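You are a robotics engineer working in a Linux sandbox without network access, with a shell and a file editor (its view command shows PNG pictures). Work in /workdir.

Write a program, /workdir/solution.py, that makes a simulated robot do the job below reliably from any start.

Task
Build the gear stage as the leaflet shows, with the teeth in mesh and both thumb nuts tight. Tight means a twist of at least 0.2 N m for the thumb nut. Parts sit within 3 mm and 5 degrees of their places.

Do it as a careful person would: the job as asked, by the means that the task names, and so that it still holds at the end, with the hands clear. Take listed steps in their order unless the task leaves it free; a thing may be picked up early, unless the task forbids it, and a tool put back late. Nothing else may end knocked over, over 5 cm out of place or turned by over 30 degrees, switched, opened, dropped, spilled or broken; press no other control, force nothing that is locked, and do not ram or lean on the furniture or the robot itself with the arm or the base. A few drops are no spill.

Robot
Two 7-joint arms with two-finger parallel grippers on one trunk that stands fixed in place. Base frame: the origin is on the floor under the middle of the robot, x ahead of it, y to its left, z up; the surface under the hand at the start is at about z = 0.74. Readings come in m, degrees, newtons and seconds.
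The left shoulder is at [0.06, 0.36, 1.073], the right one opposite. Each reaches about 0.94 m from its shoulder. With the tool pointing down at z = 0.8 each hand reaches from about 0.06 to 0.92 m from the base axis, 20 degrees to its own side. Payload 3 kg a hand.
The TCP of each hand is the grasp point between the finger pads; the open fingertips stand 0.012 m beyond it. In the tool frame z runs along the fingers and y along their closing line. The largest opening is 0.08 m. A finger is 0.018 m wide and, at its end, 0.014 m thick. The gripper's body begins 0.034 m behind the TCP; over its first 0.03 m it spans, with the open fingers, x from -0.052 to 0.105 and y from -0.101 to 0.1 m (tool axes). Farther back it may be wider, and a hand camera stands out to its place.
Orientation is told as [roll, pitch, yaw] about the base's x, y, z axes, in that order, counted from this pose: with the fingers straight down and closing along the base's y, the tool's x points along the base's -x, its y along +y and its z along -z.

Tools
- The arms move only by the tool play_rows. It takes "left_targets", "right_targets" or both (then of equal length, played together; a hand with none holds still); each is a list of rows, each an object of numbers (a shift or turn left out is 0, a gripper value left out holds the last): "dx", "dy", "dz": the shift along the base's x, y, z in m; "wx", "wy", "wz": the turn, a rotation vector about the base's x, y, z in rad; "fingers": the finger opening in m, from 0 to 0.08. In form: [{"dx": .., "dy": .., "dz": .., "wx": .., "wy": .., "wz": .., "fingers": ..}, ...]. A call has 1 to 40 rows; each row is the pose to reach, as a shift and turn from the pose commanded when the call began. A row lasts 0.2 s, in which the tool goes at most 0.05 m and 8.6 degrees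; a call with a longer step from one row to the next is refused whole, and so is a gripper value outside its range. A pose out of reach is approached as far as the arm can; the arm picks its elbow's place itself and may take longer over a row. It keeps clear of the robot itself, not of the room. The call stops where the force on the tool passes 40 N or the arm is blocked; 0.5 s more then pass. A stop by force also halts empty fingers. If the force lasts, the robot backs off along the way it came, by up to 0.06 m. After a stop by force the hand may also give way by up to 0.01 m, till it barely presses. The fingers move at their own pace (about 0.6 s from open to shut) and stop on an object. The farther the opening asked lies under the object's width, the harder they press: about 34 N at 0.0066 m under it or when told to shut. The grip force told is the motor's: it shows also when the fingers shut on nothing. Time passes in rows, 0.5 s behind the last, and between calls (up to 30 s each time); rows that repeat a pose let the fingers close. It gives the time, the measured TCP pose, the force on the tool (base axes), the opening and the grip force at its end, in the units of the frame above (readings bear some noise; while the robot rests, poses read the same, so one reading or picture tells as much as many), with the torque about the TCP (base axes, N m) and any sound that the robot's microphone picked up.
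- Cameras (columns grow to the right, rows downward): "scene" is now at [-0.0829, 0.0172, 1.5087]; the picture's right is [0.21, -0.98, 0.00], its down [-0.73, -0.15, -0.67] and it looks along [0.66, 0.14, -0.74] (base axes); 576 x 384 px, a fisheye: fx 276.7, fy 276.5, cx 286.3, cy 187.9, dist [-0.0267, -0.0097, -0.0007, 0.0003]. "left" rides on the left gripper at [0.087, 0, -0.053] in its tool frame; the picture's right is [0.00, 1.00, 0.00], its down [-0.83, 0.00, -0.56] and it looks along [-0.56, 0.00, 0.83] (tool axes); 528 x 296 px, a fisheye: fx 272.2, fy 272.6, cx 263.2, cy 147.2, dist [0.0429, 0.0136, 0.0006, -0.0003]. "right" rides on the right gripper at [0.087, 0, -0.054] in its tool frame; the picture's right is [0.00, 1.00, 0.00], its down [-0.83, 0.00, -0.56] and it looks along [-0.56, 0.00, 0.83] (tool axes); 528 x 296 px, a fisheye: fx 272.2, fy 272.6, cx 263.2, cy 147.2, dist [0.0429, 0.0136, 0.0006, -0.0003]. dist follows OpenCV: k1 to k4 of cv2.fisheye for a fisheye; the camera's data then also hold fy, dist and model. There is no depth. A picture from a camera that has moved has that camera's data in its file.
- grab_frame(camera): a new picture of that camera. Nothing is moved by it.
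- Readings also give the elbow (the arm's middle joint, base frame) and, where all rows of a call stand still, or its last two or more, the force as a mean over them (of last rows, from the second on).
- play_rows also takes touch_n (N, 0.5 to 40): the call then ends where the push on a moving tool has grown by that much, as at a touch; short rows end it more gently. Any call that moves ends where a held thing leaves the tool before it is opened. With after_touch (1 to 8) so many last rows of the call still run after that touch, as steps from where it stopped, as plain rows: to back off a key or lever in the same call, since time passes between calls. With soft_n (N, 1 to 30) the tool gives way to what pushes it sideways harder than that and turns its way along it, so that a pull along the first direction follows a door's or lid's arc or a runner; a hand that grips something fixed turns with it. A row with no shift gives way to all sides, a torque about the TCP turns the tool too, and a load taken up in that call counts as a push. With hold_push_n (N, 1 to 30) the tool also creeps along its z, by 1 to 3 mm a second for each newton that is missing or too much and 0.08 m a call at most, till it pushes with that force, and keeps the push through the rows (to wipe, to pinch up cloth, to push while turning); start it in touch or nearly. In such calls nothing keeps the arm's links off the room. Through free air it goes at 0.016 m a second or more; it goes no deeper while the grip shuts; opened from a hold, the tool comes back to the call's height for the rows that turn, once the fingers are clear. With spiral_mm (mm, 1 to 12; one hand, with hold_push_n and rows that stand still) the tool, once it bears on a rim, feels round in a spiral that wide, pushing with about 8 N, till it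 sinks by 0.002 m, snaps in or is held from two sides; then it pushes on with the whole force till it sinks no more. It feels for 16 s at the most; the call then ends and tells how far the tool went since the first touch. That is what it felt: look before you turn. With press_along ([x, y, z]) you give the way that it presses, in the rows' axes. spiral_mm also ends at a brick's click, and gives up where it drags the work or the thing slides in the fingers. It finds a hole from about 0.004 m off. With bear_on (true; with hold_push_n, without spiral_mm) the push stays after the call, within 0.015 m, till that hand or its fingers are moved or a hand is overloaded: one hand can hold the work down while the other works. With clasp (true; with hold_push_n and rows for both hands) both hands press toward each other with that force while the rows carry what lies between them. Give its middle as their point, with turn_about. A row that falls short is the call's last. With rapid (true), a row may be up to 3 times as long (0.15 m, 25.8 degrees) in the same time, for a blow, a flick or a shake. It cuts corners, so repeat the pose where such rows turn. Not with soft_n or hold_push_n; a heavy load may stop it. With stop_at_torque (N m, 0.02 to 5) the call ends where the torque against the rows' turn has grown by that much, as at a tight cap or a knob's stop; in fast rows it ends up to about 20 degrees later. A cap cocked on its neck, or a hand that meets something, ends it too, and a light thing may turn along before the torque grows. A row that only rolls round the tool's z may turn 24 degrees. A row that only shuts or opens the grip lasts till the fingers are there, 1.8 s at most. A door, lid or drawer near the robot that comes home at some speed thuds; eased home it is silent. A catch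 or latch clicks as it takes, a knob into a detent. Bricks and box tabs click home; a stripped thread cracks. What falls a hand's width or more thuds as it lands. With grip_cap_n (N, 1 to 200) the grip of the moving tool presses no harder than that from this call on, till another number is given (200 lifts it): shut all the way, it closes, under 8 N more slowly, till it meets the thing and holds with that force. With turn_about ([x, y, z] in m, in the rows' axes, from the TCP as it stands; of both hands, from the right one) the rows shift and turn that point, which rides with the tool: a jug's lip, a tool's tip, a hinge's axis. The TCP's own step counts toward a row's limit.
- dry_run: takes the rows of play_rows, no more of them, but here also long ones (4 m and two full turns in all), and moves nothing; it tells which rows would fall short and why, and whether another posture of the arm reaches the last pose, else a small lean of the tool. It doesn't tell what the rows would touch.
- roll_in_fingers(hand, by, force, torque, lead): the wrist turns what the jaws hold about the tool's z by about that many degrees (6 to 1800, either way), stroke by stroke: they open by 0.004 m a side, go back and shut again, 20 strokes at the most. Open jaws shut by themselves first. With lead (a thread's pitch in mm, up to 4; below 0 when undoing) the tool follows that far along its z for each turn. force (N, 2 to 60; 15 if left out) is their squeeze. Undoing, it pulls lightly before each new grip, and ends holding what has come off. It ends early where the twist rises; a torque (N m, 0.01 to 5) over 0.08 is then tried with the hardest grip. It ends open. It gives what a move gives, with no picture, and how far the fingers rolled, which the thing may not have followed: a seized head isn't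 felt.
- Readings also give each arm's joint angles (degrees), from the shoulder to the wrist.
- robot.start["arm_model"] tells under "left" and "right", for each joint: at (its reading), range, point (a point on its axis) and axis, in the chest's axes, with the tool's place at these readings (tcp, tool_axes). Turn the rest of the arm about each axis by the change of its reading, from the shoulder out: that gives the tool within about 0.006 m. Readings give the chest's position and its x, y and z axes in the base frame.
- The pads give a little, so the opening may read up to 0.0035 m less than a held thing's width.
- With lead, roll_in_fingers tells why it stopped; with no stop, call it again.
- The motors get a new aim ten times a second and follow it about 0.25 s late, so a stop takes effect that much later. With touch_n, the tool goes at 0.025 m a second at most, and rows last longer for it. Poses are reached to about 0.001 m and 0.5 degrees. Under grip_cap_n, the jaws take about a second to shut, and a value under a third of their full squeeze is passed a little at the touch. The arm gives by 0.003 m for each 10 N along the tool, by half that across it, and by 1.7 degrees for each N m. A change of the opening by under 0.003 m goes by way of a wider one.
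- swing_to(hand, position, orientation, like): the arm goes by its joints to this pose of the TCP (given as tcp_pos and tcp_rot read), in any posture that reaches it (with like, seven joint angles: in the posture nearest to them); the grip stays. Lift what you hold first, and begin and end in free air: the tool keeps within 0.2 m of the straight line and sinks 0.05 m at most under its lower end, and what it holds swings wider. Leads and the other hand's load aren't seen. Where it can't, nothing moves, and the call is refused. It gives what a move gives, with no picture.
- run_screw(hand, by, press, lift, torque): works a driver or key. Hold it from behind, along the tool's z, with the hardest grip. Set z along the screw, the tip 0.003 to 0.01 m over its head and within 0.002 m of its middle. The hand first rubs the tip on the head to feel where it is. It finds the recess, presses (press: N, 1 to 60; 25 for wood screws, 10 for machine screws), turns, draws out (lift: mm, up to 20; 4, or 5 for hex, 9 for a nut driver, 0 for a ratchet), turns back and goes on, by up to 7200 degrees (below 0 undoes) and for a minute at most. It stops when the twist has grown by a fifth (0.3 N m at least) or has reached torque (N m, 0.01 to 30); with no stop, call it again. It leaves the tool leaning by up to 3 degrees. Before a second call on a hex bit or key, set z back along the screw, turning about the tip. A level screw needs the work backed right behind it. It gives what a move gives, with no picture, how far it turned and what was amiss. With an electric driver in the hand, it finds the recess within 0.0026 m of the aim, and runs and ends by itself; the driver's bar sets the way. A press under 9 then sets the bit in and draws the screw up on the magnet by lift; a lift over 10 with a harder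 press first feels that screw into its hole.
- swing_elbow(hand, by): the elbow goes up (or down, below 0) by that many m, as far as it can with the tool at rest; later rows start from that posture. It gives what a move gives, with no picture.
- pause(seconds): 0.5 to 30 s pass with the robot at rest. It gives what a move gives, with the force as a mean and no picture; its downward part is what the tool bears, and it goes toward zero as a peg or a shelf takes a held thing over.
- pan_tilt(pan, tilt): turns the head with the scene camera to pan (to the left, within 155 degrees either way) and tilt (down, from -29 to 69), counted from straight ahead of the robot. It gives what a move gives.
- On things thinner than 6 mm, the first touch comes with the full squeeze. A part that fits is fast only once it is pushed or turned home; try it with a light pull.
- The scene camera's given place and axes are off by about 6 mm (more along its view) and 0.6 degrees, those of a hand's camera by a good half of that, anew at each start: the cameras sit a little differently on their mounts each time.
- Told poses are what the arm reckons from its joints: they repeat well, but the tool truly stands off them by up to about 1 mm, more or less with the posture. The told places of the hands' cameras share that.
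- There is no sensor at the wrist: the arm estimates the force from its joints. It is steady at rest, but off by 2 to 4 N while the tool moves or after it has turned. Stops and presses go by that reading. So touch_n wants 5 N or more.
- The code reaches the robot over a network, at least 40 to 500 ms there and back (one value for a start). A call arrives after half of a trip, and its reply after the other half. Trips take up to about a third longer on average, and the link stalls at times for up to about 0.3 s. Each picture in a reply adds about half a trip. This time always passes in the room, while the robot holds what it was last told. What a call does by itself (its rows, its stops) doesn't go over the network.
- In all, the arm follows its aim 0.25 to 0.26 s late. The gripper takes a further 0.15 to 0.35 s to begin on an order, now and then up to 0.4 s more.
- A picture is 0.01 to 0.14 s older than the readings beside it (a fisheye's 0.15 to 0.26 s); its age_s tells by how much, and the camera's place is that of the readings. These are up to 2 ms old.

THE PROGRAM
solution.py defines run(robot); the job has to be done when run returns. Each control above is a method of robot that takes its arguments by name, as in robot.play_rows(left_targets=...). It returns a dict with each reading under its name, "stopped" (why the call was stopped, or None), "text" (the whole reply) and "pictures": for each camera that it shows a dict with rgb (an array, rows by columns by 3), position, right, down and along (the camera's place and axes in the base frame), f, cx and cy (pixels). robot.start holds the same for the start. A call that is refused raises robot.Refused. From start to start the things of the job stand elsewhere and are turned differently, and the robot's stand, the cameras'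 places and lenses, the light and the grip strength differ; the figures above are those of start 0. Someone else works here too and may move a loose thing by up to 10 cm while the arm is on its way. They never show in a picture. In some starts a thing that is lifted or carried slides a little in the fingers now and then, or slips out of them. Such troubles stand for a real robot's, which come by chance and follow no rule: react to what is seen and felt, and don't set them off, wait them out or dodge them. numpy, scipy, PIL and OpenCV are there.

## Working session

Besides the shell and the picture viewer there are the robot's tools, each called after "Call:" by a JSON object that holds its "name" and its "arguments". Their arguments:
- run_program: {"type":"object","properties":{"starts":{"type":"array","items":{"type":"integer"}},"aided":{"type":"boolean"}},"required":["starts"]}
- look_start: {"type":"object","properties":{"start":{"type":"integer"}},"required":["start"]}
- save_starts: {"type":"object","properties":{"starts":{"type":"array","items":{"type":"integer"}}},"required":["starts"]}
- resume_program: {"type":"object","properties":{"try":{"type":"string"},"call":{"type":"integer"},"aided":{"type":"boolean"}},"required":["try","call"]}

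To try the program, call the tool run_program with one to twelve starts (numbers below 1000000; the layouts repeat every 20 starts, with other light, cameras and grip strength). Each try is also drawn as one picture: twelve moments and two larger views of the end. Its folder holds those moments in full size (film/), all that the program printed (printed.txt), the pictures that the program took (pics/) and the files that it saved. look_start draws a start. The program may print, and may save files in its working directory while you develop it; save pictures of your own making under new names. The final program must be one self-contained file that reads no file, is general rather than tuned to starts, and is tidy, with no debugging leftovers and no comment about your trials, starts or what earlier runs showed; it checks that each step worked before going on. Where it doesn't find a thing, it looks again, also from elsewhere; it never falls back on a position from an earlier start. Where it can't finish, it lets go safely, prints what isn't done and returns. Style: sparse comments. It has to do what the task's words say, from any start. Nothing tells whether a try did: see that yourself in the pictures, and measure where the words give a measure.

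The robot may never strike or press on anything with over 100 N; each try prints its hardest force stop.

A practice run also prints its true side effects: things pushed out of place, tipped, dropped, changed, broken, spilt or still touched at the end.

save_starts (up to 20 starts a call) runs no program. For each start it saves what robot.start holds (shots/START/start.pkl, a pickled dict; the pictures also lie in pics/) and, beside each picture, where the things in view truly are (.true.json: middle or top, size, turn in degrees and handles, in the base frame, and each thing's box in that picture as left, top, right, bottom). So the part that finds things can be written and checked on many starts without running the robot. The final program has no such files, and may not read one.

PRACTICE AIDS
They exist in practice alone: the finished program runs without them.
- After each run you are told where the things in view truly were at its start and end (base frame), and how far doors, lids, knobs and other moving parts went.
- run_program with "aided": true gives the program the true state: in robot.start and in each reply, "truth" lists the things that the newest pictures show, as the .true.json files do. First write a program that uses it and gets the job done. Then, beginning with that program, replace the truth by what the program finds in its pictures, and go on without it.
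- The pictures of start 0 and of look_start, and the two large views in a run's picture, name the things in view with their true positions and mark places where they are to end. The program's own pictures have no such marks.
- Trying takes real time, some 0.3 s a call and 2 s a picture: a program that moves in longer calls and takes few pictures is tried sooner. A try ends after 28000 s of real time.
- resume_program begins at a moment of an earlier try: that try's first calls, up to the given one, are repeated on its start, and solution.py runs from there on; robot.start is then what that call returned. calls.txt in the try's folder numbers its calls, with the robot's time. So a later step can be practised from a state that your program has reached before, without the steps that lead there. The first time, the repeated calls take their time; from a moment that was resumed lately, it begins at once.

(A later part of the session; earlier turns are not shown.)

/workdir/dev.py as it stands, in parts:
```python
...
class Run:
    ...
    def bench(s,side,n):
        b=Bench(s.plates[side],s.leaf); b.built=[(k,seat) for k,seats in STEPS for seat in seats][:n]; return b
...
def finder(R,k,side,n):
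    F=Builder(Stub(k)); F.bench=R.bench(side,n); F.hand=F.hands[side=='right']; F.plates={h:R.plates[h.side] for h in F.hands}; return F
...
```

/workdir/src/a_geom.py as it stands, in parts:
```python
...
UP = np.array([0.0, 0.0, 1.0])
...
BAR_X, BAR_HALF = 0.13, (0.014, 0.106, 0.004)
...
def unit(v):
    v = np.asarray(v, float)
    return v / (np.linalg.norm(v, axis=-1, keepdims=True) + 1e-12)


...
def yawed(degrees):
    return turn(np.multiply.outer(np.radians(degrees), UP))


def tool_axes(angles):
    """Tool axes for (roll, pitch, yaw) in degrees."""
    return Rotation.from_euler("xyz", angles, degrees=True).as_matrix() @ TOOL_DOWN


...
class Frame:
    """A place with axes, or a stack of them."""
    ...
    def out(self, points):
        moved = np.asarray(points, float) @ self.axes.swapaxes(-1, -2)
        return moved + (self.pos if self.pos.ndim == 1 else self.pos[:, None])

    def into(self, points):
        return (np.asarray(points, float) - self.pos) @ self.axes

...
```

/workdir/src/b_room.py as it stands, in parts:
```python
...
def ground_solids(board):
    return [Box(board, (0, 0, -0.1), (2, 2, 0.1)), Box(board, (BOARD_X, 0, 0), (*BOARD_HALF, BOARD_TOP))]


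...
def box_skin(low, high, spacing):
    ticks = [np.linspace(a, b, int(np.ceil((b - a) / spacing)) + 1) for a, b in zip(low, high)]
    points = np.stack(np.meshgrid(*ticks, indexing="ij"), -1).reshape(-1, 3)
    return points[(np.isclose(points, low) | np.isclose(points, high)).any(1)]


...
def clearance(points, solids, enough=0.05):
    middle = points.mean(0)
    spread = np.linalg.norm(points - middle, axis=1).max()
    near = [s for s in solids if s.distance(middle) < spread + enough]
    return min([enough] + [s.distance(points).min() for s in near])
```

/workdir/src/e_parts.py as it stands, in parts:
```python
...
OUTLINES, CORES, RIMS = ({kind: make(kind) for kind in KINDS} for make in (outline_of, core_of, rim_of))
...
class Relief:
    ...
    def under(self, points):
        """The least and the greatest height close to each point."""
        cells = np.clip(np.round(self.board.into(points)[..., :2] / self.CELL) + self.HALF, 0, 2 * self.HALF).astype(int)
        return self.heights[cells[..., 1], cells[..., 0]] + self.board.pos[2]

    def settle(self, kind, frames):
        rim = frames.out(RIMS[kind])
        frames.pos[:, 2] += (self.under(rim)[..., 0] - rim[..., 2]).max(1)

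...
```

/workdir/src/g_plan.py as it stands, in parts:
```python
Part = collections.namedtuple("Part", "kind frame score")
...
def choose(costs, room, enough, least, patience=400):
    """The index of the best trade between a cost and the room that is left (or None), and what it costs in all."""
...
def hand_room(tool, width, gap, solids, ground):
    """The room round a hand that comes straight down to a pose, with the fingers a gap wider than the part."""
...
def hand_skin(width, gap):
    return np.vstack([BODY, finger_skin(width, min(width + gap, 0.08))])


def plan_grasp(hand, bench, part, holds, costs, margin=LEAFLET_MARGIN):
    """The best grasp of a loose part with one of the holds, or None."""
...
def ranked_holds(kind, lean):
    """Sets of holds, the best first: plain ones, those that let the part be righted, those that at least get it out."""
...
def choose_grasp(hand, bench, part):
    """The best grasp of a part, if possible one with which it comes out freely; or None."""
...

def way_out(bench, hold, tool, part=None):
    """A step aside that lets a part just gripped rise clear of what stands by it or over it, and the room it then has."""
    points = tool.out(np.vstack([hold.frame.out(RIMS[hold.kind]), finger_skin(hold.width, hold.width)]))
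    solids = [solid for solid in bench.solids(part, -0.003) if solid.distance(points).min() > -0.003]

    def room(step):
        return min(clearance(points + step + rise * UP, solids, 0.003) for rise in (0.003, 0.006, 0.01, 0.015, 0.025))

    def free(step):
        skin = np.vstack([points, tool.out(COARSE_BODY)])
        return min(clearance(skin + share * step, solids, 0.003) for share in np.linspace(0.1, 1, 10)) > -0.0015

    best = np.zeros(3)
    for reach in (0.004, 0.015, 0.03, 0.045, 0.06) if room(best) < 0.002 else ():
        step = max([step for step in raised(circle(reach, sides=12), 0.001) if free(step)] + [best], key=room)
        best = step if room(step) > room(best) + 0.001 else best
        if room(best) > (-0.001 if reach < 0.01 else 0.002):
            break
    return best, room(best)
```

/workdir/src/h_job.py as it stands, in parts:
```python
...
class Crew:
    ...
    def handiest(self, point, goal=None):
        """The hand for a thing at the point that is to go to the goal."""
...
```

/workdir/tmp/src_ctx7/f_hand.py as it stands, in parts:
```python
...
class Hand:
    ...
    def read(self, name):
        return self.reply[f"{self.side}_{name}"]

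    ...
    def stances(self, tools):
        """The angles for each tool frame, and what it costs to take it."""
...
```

```bash
cd /workdir && python3 - <<'E'
def sub(p,pairs):
    s=open(p).read()
    for a,b in pairs:
        assert a in s,(p,a)
        s=s.replace(a,b)
    open(p,'w').write(s)
sub('src/g_plan.py',[('''def way_out(bench''','''def plan_shove(hand, bench, bar):
    """For a bar that lies too near the plate: a pose of the shut fingers next to it and a push into the open; or None."""
    frame, solids, relief, skin = bar.frame, bench.solids(bar), bench.relief("bar", bar), hand_skin(0.0, 0.0)
    tips, plans = box_skin((-0.009, -0.0145, 0.012), (0.009, 0.0145, 0.012), 0.003), []
    for (axis, lengths), sign in itertools.product(((0, (0.02, 0.035, 0.05)), (1, (0.05, 0.1, 0.15, 0.19))), (1, -1)):
        way = sign * unit(frame.axes[:, axis] * (1, 1, 0))
        contact = frame.pos - sign * BAR_HALF[axis] * frame.axes[:, axis]
        for length in lengths:
            steps = np.outer(np.linspace(0, length, int(length / 0.008)), way)
            if clearance((frame.out(RIMS["bar"]) + steps[:, None]).reshape(-1, 3) + 0.002 * UP, solids) < -0.003:
                break
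            there = Frame([frame.pos + steps[-1]], [yawed(frame.yaw)])
            relief.settle("bar", there)
            grasp = plan_grasp(hand, bench, bar._replace(frame=there[0]), *next(ranked_holds("bar", 0)))
            for yaw, pitch, aside in itertools.product((0, 180), (0, 12, 24, -12), (0, 0.008, -0.008)):
                axes = tool_axes((0, pitch, frame.yaw + yaw))
                ends = tips @ axes.T
                pos = contact - (ends.mean(0) + (0.003 + np.ptp(ends @ way) / 2) * way) + aside * np.cross(UP, way)
                pos[2] = relief.under((pos + ends + steps[:, None]))[..., 1].max() + 0.0015 - ends[:, 2].min()
                bite = contact[2] + BAR_HALF[2] - (pos + ends)[:, 2].min()
                cost = min(grasp.cost, 1) + length if grasp else 2.5 - 5 * length
                plans += [(pos, axes, steps, cost + abs(pitch) / 100 + 20 * abs(aside))] if bite > 0.003 else []
    if not plans:
        return None
    pos, axes, steps, costs = zip(*plans)
    angles, strains = hand.stances(Frame(pos, axes))

    def room(i):
        down = hand_room(Frame(pos[i], axes[i]), 0.0, 0.0, solids, ground_solids(bench.board))
        return min([down] + [clearance(skin @ axes[i].T + pos[i] + step, solids, 0.01) for step in steps[i][down < 0 or None:]])

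    best, _ = choose(strains + costs, room, 0.005, 0.001)
    return None if best is None else ((pos[best], angles[best]), steps[best][-1])


def way_out(bench''')])
E
cat > evalshove.py <<'E'
from dev import *
rng=np.random.default_rng(1)
for run,k in (('026_start87',7),('026_start83',3)):
  R=Run(run)
  for x,y,yaw in ((0.107,0,5),(0.115,0,0),(0.085,-0.01,-12),(0.088,0,0),(0.075,0.01,3),(0.058,0,0),(0.066,0.02,-3),(-0.06,0,0),(-0.08,0.01,6),(-0.1,0,0),(0.025,0,0)):
    F=finder(R,k,'right',9); b=F.bench; f=Frame([b.plate.out((x,y,0))],[yawed(yaw)]); b.relief('bar').settle('bar',f); out=[]; f=f[0]
    for i in range(4):
        bar=Part('bar',f,1); F.hand=F.handiest(f.pos,b.plate.pos+(0,0,.08)); t=time.time()
        if choose_grasp(F.hand,b,bar): out.append('grasp'); break
        p=plan_shove(F.hand,b,bar)
        if p is None: out.append('NONE'); break
        out.append('%s from %s ang %s by %s %.1fs'%(F.hand.side[0],np.round(b.plate.into(p[0][0])*1e3),np.round(p[0][1]),np.round(p[1][:2]*1e3),time.time()-t))
        f=Frame([f.pos+p[1]],[f.axes]); b.relief('bar').settle('bar',f); f=f[0]
    print(x,y,yaw,*out,sep=' | ')
E
python3 evalshove.py
```

```text
Traceback (most recent call last):
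  File "/workdir/evalshove.py", line 10, in <module>
    p=plan_shove(F.hand,b,bar)
  File "ALL", line 1211, in plan_shove
  File "ALL", line 938, in choose
  File "ALL", line 1209, in room
TypeError: slice indices must be integers or None or have an __index__ method
```

```bash
cd /workdir && ls && wc -l src/*.py && cat build.sh
```

```text
both.sh
brief.sh
build.sh
calall.py
collect.py
d_flip.py
d_offset.py
d_pins.py
dev.py
devhook.py
droppins.py
drops.py
evalclose.py
evalfalse.py
evalflip.py
evalfollow.py
evalheld.py
evalpins.py
evalpins2.py
evalplan.py
evalrefit.py
evalseat.py
evalseated.py
evalshove.py
evalsurvey.py
lib0.py
mkparts.py
mont.py
nut1.py
pecks.py
pics
platefit.py
probe.py
probe2.py
runs
sheet.py
shots
showclose.py
showpins.py
solution.py
src
start0
tmp
vis0.py
  127 src/a_geom.py
   99 src/b_room.py
  198 src/c_view.py
   97 src/d_kit.py
  246 src/e_parts.py
  126 src/f_hand.py
  340 src/g_plan.py
  567 src/h_job.py
 1800 total
#!/bin/bash
cd /workdir; cat src/*.py > solution.py; [ "$1" = final ] || cat devhook.py $@ >> solution.py; python3 -c "import ast;ast.parse(open('solution.py').read())"; python3 -m pyflakes solution.py 2>/dev/null | head; wc -l solution.py
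```

```bash
cd /workdir && cat src/g_plan.py
```

```text
Part = collections.namedtuple("Part", "kind frame score")
Hold = collections.namedtuple("Hold", "kind frame width plain")
Grasp = collections.namedtuple("Grasp", "cost hold opening pose")
SPINS = np.arange(0, 360, 15.0)
OPEN_HAND = np.vstack([COARSE_BODY, finger_skin(0.0, 0.08)[::3]])

# Looks as (slant of the line of sight, pitch of the tool, distance), the best first.
NEAR_LOOKS = ((32, 0, 0.17), (24, 0, 0.18), (42, 0, 0.19), (15, 20, 0.19), (48, -15, 0.2), (32, 0, 0.23), (58, -22, 0.25))
FAR_LOOKS = ((22, 12, 0.27), (32, 0, 0.27), (8, 22, 0.27), (42, -8, 0.3), (52, -18, 0.34))


class Bench:
    """Where the board, the plate that lies loose on it, the leaflet and the parts are."""

    def __init__(self, kit, leaflet):
        self.board, self.plate, self.leaflet, self.loose, self.built = kit, kit, leaflet, [], []

    def fixtures(self):
        return plate_solids(self.plate) + holder_solids(self.board)

    def prints(self):
        return [Box(self.plate, (*LABEL, PLATE_RIM), (0.008, 0.02, 0)), Box(self.board, (*LETTERING, BOARD_TOP), (0.009, 0.047, 0))]

    def parts(self, but=None, kinds=KINDS):
        parts = [Part(kind, self.plate.times(seat), 1.0) for kind, seat in self.built] + self.loose
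        return [solid for part in parts if part is not but and part.kind in kinds for solid in solids_of(part.kind, part.frame)]

    def solids(self, but=None, margin=LEAFLET_MARGIN):
        return self.fixtures() + self.parts(but) + leaflet_solids(self.leaflet, margin)

    def relief(self, kind, but=None):
        """What a part of that kind may rest on; a pin can roll under the bar."""
        parts = self.parts(but, SHAPES if kind == "pin" else KINDS)
        return Relief(self.board, ground_solids(self.board)[1:] + self.fixtures() + parts)


def choose(costs, room, enough, least, patience=400):
    """The index of the best trade between a cost and the room that is left (or None), and what it costs in all."""
    best, best_cost = None, np.inf
    for index in np.argsort(costs)[:patience]:
        if costs[index] >= best_cost:
            break
        have = room(index)
        cost = costs[index] + (1 - min(have / enough, 1)) ** 2
        if have >= least and cost < best_cost:
            best, best_cost = index, cost
    return best, best_cost


def route(hand, bench, goal, skin):
    """Corner poses of a free way: up as little as will do, across (drawn back from the leaflet if need be) and down."""
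    solids, start = bench.solids(), (hand.pos, hand.angles)

    def room(corners):
        poses = corners[:1] + [pose for a, b in zip(corners, corners[1:]) for pose in between(a, b, 0.015, 10)]
        tools = Frame([pos for pos, _ in poses], tool_axes([angles for _, angles in poses]))
        if np.isinf(hand.strain(tools[2:-2])).any():
            return -1.0
        return min(clearance(points, solids, 0.02) for points in tools.out(skin))

    def over(pose, z, back=0.0):
        """The pose, raised till the skin is above that height."""
        height = max(pose[0][2], z - (skin @ tool_axes(pose[1])[2]).min())
        return np.append(pose[0][:2], height) - back * bench.leaflet.axes[:, 0], pose[1]

    def way(corners):
        return [b for a, b in zip([start] + corners, corners + [goal]) if not np.allclose(np.hstack(a), np.hstack(b))] or [goal]

    clear, (low, margin) = TABLE_Z + STUD_TOP + 0.025, (0.07, 0.02) if skin is OPEN_HAND else (0.045, 0.012)
    for z in np.arange(TABLE_Z + low, clear, 0.012):
        corners = [over(start, z), over(goal, z)]
        if room(corners) >= margin:
            return way(corners)
    best, best_room = None, -np.inf
    for z, (first, last) in itertools.product((clear, 1.03), sorted(itertools.product((0, 0.07, 0.15, 0.25), repeat=2), key=sum)):
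        corners = [over(start, z), over(start, z, first), over(goal, z, last), over(goal, z)]
        have = room(corners)
        if have > best_room:
            best, best_room = corners, have
        if have >= min(0.015, room(corners[:1]), room(corners[-1:])) - 0.001 and have > 0:
            break
    return way(best)


def viewpoint(hand, bench, point, looks, taken=(), but=None, heading=None):
    """A pose with a free look at the point, from another side than the views taken."""
    slant, pitch, distance = np.repeat(looks, len(SPINS), 0).T
    yaw, solids = np.tile(SPINS, len(looks)), bench.solids(but)
    rays = Rotation.from_euler("yz", np.column_stack([-slant, yaw]), degrees=True).apply(-UP)
    cameras, axes = point - rays * distance[:, None], tool_axes(np.column_stack([0 * yaw, pitch, yaw]))
    tools = Frame(cameras - axes @ CAMERA_PLACE, axes)
    angles, costs = hand.stances(tools)
    costs += 0.04 * (np.arange(len(yaw)) // len(SPINS))
    if heading is not None:
        costs += np.abs(angles[:, 2] - heading) / 200
    for view in taken:
        costs += np.clip(40 - np.degrees(np.arccos(np.clip(rays @ unit(point - view.camera.pos), -1, 1))), 0, None) / 20
    sights = point + raised(circle(0.009, sides=5), 0.004) - rays[:, None, None] * np.arange(0.012, 0.13, 0.006)[:, None, None]
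    costs += 0.8 * np.any([solid.distance(sights) < 0 for solid in solids], (0, 2)).mean(1)
    solids = bench.solids() + [Box(bench.board, (0, 0, 0), (2, 2, 0.04))]
    best, _ = choose(costs, lambda i: clearance(tools[i].out(OPEN_HAND), solids), 0.025, 0.008)
    if best is None:
        raise Trouble(f"the {hand.side} hand has no free look at {np.round(point, 2)}")
    return tools.pos[best], angles[best]


def plain_holds(kind):
    """Holds from above, with the fingers along the part's axis."""
    height, width = GRIPS[kind]
    if kind == "bar":
        return [Hold(kind, Frame((x, 0, height + dz), TOOL_DOWN @ yawed(90)), width, True)
                for x in (0, 0.021, -0.021) for dz in (0, 0.0035)]
    return [Hold(kind, Frame((0, 0, height + dz), TOOL_DOWN), width, True) for dz in (0, 0.002)]


@functools.lru_cache(None)
def leaning_holds(kind, on_side, most_lean=20, most_drop=0.0015):
    """Holds at an angle from which the part can be set on its foot or on its side; with costs."""
    radius, bottom, top, _ = max(SHAPES[kind][0])
    line = np.outer(np.linspace(bottom, top, 11), UP)
    holds, costs = [], []
    for lean, (x, z) in itertools.product(np.arange(-180, 180, 7.5), grid((0, 0.005), (0.006, 0.005), 0.002)):
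        frame = Frame((x, 0, z), turn((0, np.radians(lean), 0)) @ TOOL_DOWN).times(Frame(-line[5]))
        x, _, z = frame.out(line).T
        cover = np.clip(np.min([0.009 - np.abs(x), 0.011 - z, z + 0.008], 0) / 0.003, 0, 1).mean()
        hold = Hold(kind, frame, 2 * radius, False)
        _, left, drop = laying(hold, on_side)
        if cover > 0.25 and left < most_lean and drop < most_drop:
            holds.append(hold)
            costs.append(1.5 - cover + left / 40 + max(drop, -0.002) * 100)
    return holds, costs


def pin_holds(leans, places):
    """Holds across a lying pin, so far from its middle and as deep in the pads as the ground allows; with costs."""
    holds, costs = [], []
    for lean, depth, along in itertools.product(leans, (0.0042, 0.007), places):
        axes = turn((0, np.radians(lean), 0)) @ TOOL_DOWN
        down = axes[:, 0] * np.sign(axes[2, 0])
        pos = down * (np.abs(down) @ (0.009, 0, 0.012) - depth) - along * axes[:, 2]
        holds.append(Hold("pin", Frame(pos, axes), GRIPS["pin"][1], False))
        costs.append(abs(lean - leans[0]) / 400 + 30 * (abs(along - places[0]) - depth))
    return holds, costs


def end_holds(kind):
    """Holds by both ends, for a part that has rolled against something; with costs."""
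    places = grid((0, 0.005), (0.007, 0.005), 0.001)
    holds = [Hold(kind, Frame((x, 0, z), turn((np.pi / 2, 0, 0))), 2 * HALVES[kind], False) for x, z in places]
    return holds, 150 * np.linalg.norm(places, axis=1)


def laying(hold, on_side):
    """The tool's pitch to set a held part down, the degrees it then still leans, and how far it would drop."""
    left = np.abs(lean_of(LAYING_AXES @ hold.frame.axis) - 90 * on_side)
    best = (left + 0.01 * np.abs(LAYING_PITCHES)).argmin()
    up = LAYING_AXES[best, 2]
    drop = (hold.frame.out(RIMS[hold.kind]) @ up).min() - (corners((-0.009, 0, 0), (0.009, 0, 0.012)) @ up).min()
    return LAYING_PITCHES[best], left[best], drop


LAYING_PITCHES = np.arange(-26, 46, 2.0)
LAYING_AXES = tool_axes(np.outer(LAYING_PITCHES, (0, 1, 0)))


def spun(kind, frame):
    """The frames that a part's symmetry makes of one."""
    return frame.times(Frame((0, 0, 0), yawed(SPINS[::12] if kind == "bar" else SPINS))).axes


def hand_room(tool, width, gap, solids, ground):
    """The room round a hand that comes straight down to a pose, with the fingers a gap wider than the part."""
    points = tool.out(hand_skin(round(width, 4), gap))
    if clearance(points, ground, 0.002) < 0.0006:
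        return -1.0
    room = clearance(points, solids, 0.01)
    for rise in (0.012, 0.03, 0.06, 0.11) if room > 0 else ():
        room = min(room, clearance(points[::3] + rise * UP, solids, 0.01))
    return room


@functools.lru_cache(None)
def hand_skin(width, gap):
    return np.vstack([BODY, finger_skin(width, min(width + gap, 0.08))])


def plan_grasp(hand, bench, part, holds, costs, margin=LEAFLET_MARGIN):
    """The best grasp of a loose part with one of the holds, or None."""
    kind, frame = part.kind, part.frame
    ends = [frame] if kind == "bar" else [Frame(frame.pos, axes_along(sign * frame.axis)) for sign in (1, -1)[:3 - len(SHAPES[kind][0])]]
    axes = np.concatenate([spun(kind, end) for end in ends])
    index = np.repeat(np.arange(len(holds)), len(axes))
    held = Frame([hold.frame.pos for hold in holds], [hold.frame.axes for hold in holds])
    tools = Frame(frame.pos, np.tile(axes, (len(holds), 1, 1))).times(held.inverse()[index])
    relief, steep = bench.relief("pin", part), lean_of(-tools.axis) < 56
    tools, index, half = tools[steep], index[steep], holds[0].width / 2
    for skin in corners((-0.009, -half, 0), (0.009, half, 0.012)), hand_skin(round(holds[0].width, 4), min(GAPS))[::23]:
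        points = tools.out(skin)
        clear = (points[..., 2] > relief.under(points)[..., 0] - 0.001).all(1)
        tools, index = tools[clear], index[clear]
    if not len(index):
        return None
    angles, strains = hand.stances(tools)
    totals = np.concatenate([strains + np.array(costs)[index] + np.abs(angles[:, 0]) / 100 + extra for extra in GAPS.values()])
    solids, ground, count = bench.solids(part, margin), ground_solids(bench.board), len(index)
    gaps = list(GAPS)
    best, cost = choose(totals, lambda i: hand_room(tools[i % count], holds[0].width, gaps[i // count], solids, ground),
                        0.007, 0.0005, 2500)
    if best is None:
        return None
    hold = holds[index[best % count]]
    return Grasp(cost, hold, hold.width + gaps[best // count], (tools.pos[best % count], angles[best % count]))


# How much wider than a part the fingers open, and what each gap costs.
GAPS = {0.014: 0.0, 0.007: 0.25}


def plan_seating(hand, bench, hold, seat):
    """The best pose that puts a held part at a frame in sight of the camera, as (position, angles), or None."""
    tools = Frame(seat.pos, spun(hold.kind, seat)).times(hold.frame.inverse())
    angles, costs = hand.stances(tools)
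    solids, ground = bench.solids(), ground_solids(bench.board)
    sights = np.linspace(tools.out([CAMERA_PLACE])[:, 0], seat.pos, 12)[:8]
    costs += 0.3 * np.any([solid.distance(sights) < 0.006 for solid in solids], (0, 1))
    best, _ = choose(costs, lambda i: hand_room(tools[i], hold.width, 0.01, solids, ground), 0.01, -0.0005)
    return None if best is None else (tools.pos[best], angles[best])


def plan_laying(hand, bench, hold, on_side, hands):
    """A pose that sets a held part on a free spot of the board where it can be gripped anew, as (position, angles), or None."""
    pitch = laying(hold, on_side)[0]
    spots = bench.board.out(raised(grid((BOARD_X, 0), np.subtract(BOARD_HALF, 0.04), 0.02), BOARD_TOP))
    solids, relief = bench.solids(), bench.relief(hold.kind)
    low, high = (np.min([solid.distance(spots + z * UP) for solid in solids], 0) for z in (0.01, 0.07))
    low -= np.abs(RIMS[hold.kind]).max()
    remote = sum(other.strain(Frame(spots, TOOL_DOWN)).clip(0, 1) for other in hands)
    cramped = 20 * np.clip(0.04 - low, 0, None) + (12 if on_side else 4) * np.clip(0.14 - high, 0, None)
    axes = tool_axes([(0, pitch, yaw) for yaw in SPINS])
    skin = np.vstack([hold.frame.out(RIMS[hold.kind]), hand_skin(round(hold.width, 4), 0.014)])
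    lift = -(skin @ axes[0, 2]).min() * UP - axes @ hold.frame.pos * (1, 1, 0)
    tools = Frame((spots[:, None] + lift).reshape(-1, 3), np.tile(axes, (len(spots), 1, 1)))
    angles, costs = hand.stances(tools)
    costs += np.repeat(np.where(low > 0.01, cramped + remote, np.inf), len(SPINS)) + np.linalg.norm(tools.pos - hand.pos, axis=1)

    def room(index):
        have = hand_room(tools[index], hold.width, 0.014, solids, [])
        if not on_side or have < 0.003:
            return have
        left = tools[index].times(hold.frame)
        lying = Frame([left.pos], [axes_along(unit(left.axis * (1, 1, 0)))])
        relief.settle(hold.kind, lying)
        grasp = plan_grasp(hand, bench, Part(hold.kind, lying[0], 1.0), *next(ranked_holds(hold.kind, 90)))
        return min(have, np.interp(grasp.cost if grasp else np.inf, (1.3, 2.3), (0.01, 0.003)))

    best, _ = choose(costs, room, 0.01, 0.003, 100)
    return None if best is None else (tools.pos[best], angles[best])


def ranked_holds(kind, lean):
    """Sets of holds, the best first: plain ones, those that let the part be righted, those that at least get it out."""
    if lean < 45:
        yield plain_holds(kind), 0.3 * np.arange(6)
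    if kind == "pin":
        yield pin_holds((45, 52.5, -67.5), (0.015, 0.012, 0.018, 0.021))
        yield pin_holds((90, -90, 75, -75), np.arange(0, 0.025, 0.001))
    elif kind != "bar":
        yield leaning_holds(kind, lean > 115)
        yield leaning_holds(kind, True, 60, 0.005)
    if 45 < lean < 135:
        yield *end_holds(kind), -0.003


def choose_grasp(hand, bench, part):
    """The best grasp of a part, if possible one with which it comes out freely; or None."""
    first = None
    for holds in ranked_holds(part.kind, lean_of(part.frame.axis)):
        grasp = plan_grasp(hand, bench, part, *holds)
        if grasp and way_out(bench, grasp.hold, Frame(grasp.pose[0], tool_axes(grasp.pose[1])), part)[1] > -0.002:
            return grasp
        first = first or grasp
    return first


def plan_shove(hand, bench, bar):
    """For a bar that lies too near the plate: a pose of the shut fingers next to it and a push into the open; or None."""
    frame, solids, relief, skin = bar.frame, bench.solids(bar), bench.relief("bar", bar), hand_skin(0.0, 0.0)
    tips, plans = box_skin((-0.009, -0.0145, 0.012), (0.009, 0.0145, 0.012), 0.003), []
    for (axis, lengths), sign in itertools.product(((0, (0.02, 0.035, 0.05)), (1, (0.05, 0.1, 0.15, 0.19))), (1, -1)):
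        way = sign * unit(frame.axes[:, axis] * (1, 1, 0))
        contact = frame.pos - sign * BAR_HALF[axis] * frame.axes[:, axis]
        for length in lengths:
            steps = np.outer(np.linspace(0, length, int(length / 0.008)), way)
            if clearance((frame.out(RIMS["bar"]) + steps[:, None]).reshape(-1, 3) + 0.002 * UP, solids) < -0.003:
                break
            there = Frame([frame.pos + steps[-1]], [yawed(frame.yaw)])
            relief.settle("bar", there)
            grasp = plan_grasp(hand, bench, bar._replace(frame=there[0]), *next(ranked_holds("bar", 0)))
            for yaw, pitch, aside in itertools.product((0, 180), (0, 12, 24, -12), (0, 0.008, -0.008)):
                axes = tool_axes((0, pitch, frame.yaw + yaw))
                ends = tips @ axes.T
                pos = contact - (ends.mean(0) + (0.003 + np.ptp(ends @ way) / 2) * way) + aside * np.cross(UP, way)
                pos[2] = relief.under((pos + ends + steps[:, None]))[..., 1].max() + 0.0015 - ends[:, 2].min()
                bite = contact[2] + BAR_HALF[2] - (pos + ends)[:, 2].min()
                cost = min(grasp.cost, 1) + length if grasp else 2.5 - 5 * length
                plans += [(pos, axes, steps, cost + abs(pitch) / 100 + 20 * abs(aside))] if bite > 0.003 else []
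    if not plans:
        return None
    pos, axes, steps, costs = zip(*plans)
    angles, strains = hand.stances(Frame(pos, axes))

    def room(i):
        down = hand_room(Frame(pos[i], axes[i]), 0.0, 0.0, solids, ground_solids(bench.board))
        return min([down] + [clearance(skin @ axes[i].T + pos[i] + step, solids, 0.01) for step in steps[i][down < 0 or None:]])

    best, _ = choose(strains + costs, room, 0.005, 0.001)
    return None if best is None else ((pos[best], angles[best]), steps[best][-1])


def way_out(bench, hold, tool, part=None):
    """A step aside that lets a part just gripped rise clear of what stands by it or over it, and the room it then has."""
    points = tool.out(np.vstack([hold.frame.out(RIMS[hold.kind]), finger_skin(hold.width, hold.width)]))
    solids = [solid for solid in bench.solids(part, -0.003) if solid.distance(points).min() > -0.003]

    def room(step):
        return min(clearance(points + step + rise * UP, solids, 0.003) for rise in (0.003, 0.006, 0.01, 0.015, 0.025))

    def free(step):
        skin = np.vstack([points, tool.out(COARSE_BODY)])
        return min(clearance(skin + share * step, solids, 0.003) for share in np.linspace(0.1, 1, 10)) > -0.0015

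    best = np.zeros(3)
    for reach in (0.004, 0.015, 0.03, 0.045, 0.06) if room(best) < 0.002 else ():
        step = max([step for step in raised(circle(reach, sides=12), 0.001) if free(step)] + [best], key=room)
        best = step if room(step) > room(best) + 0.001 else best
        if room(best) > (-0.001 if reach < 0.01 else 0.002):
            break
    return best, room(best)
```

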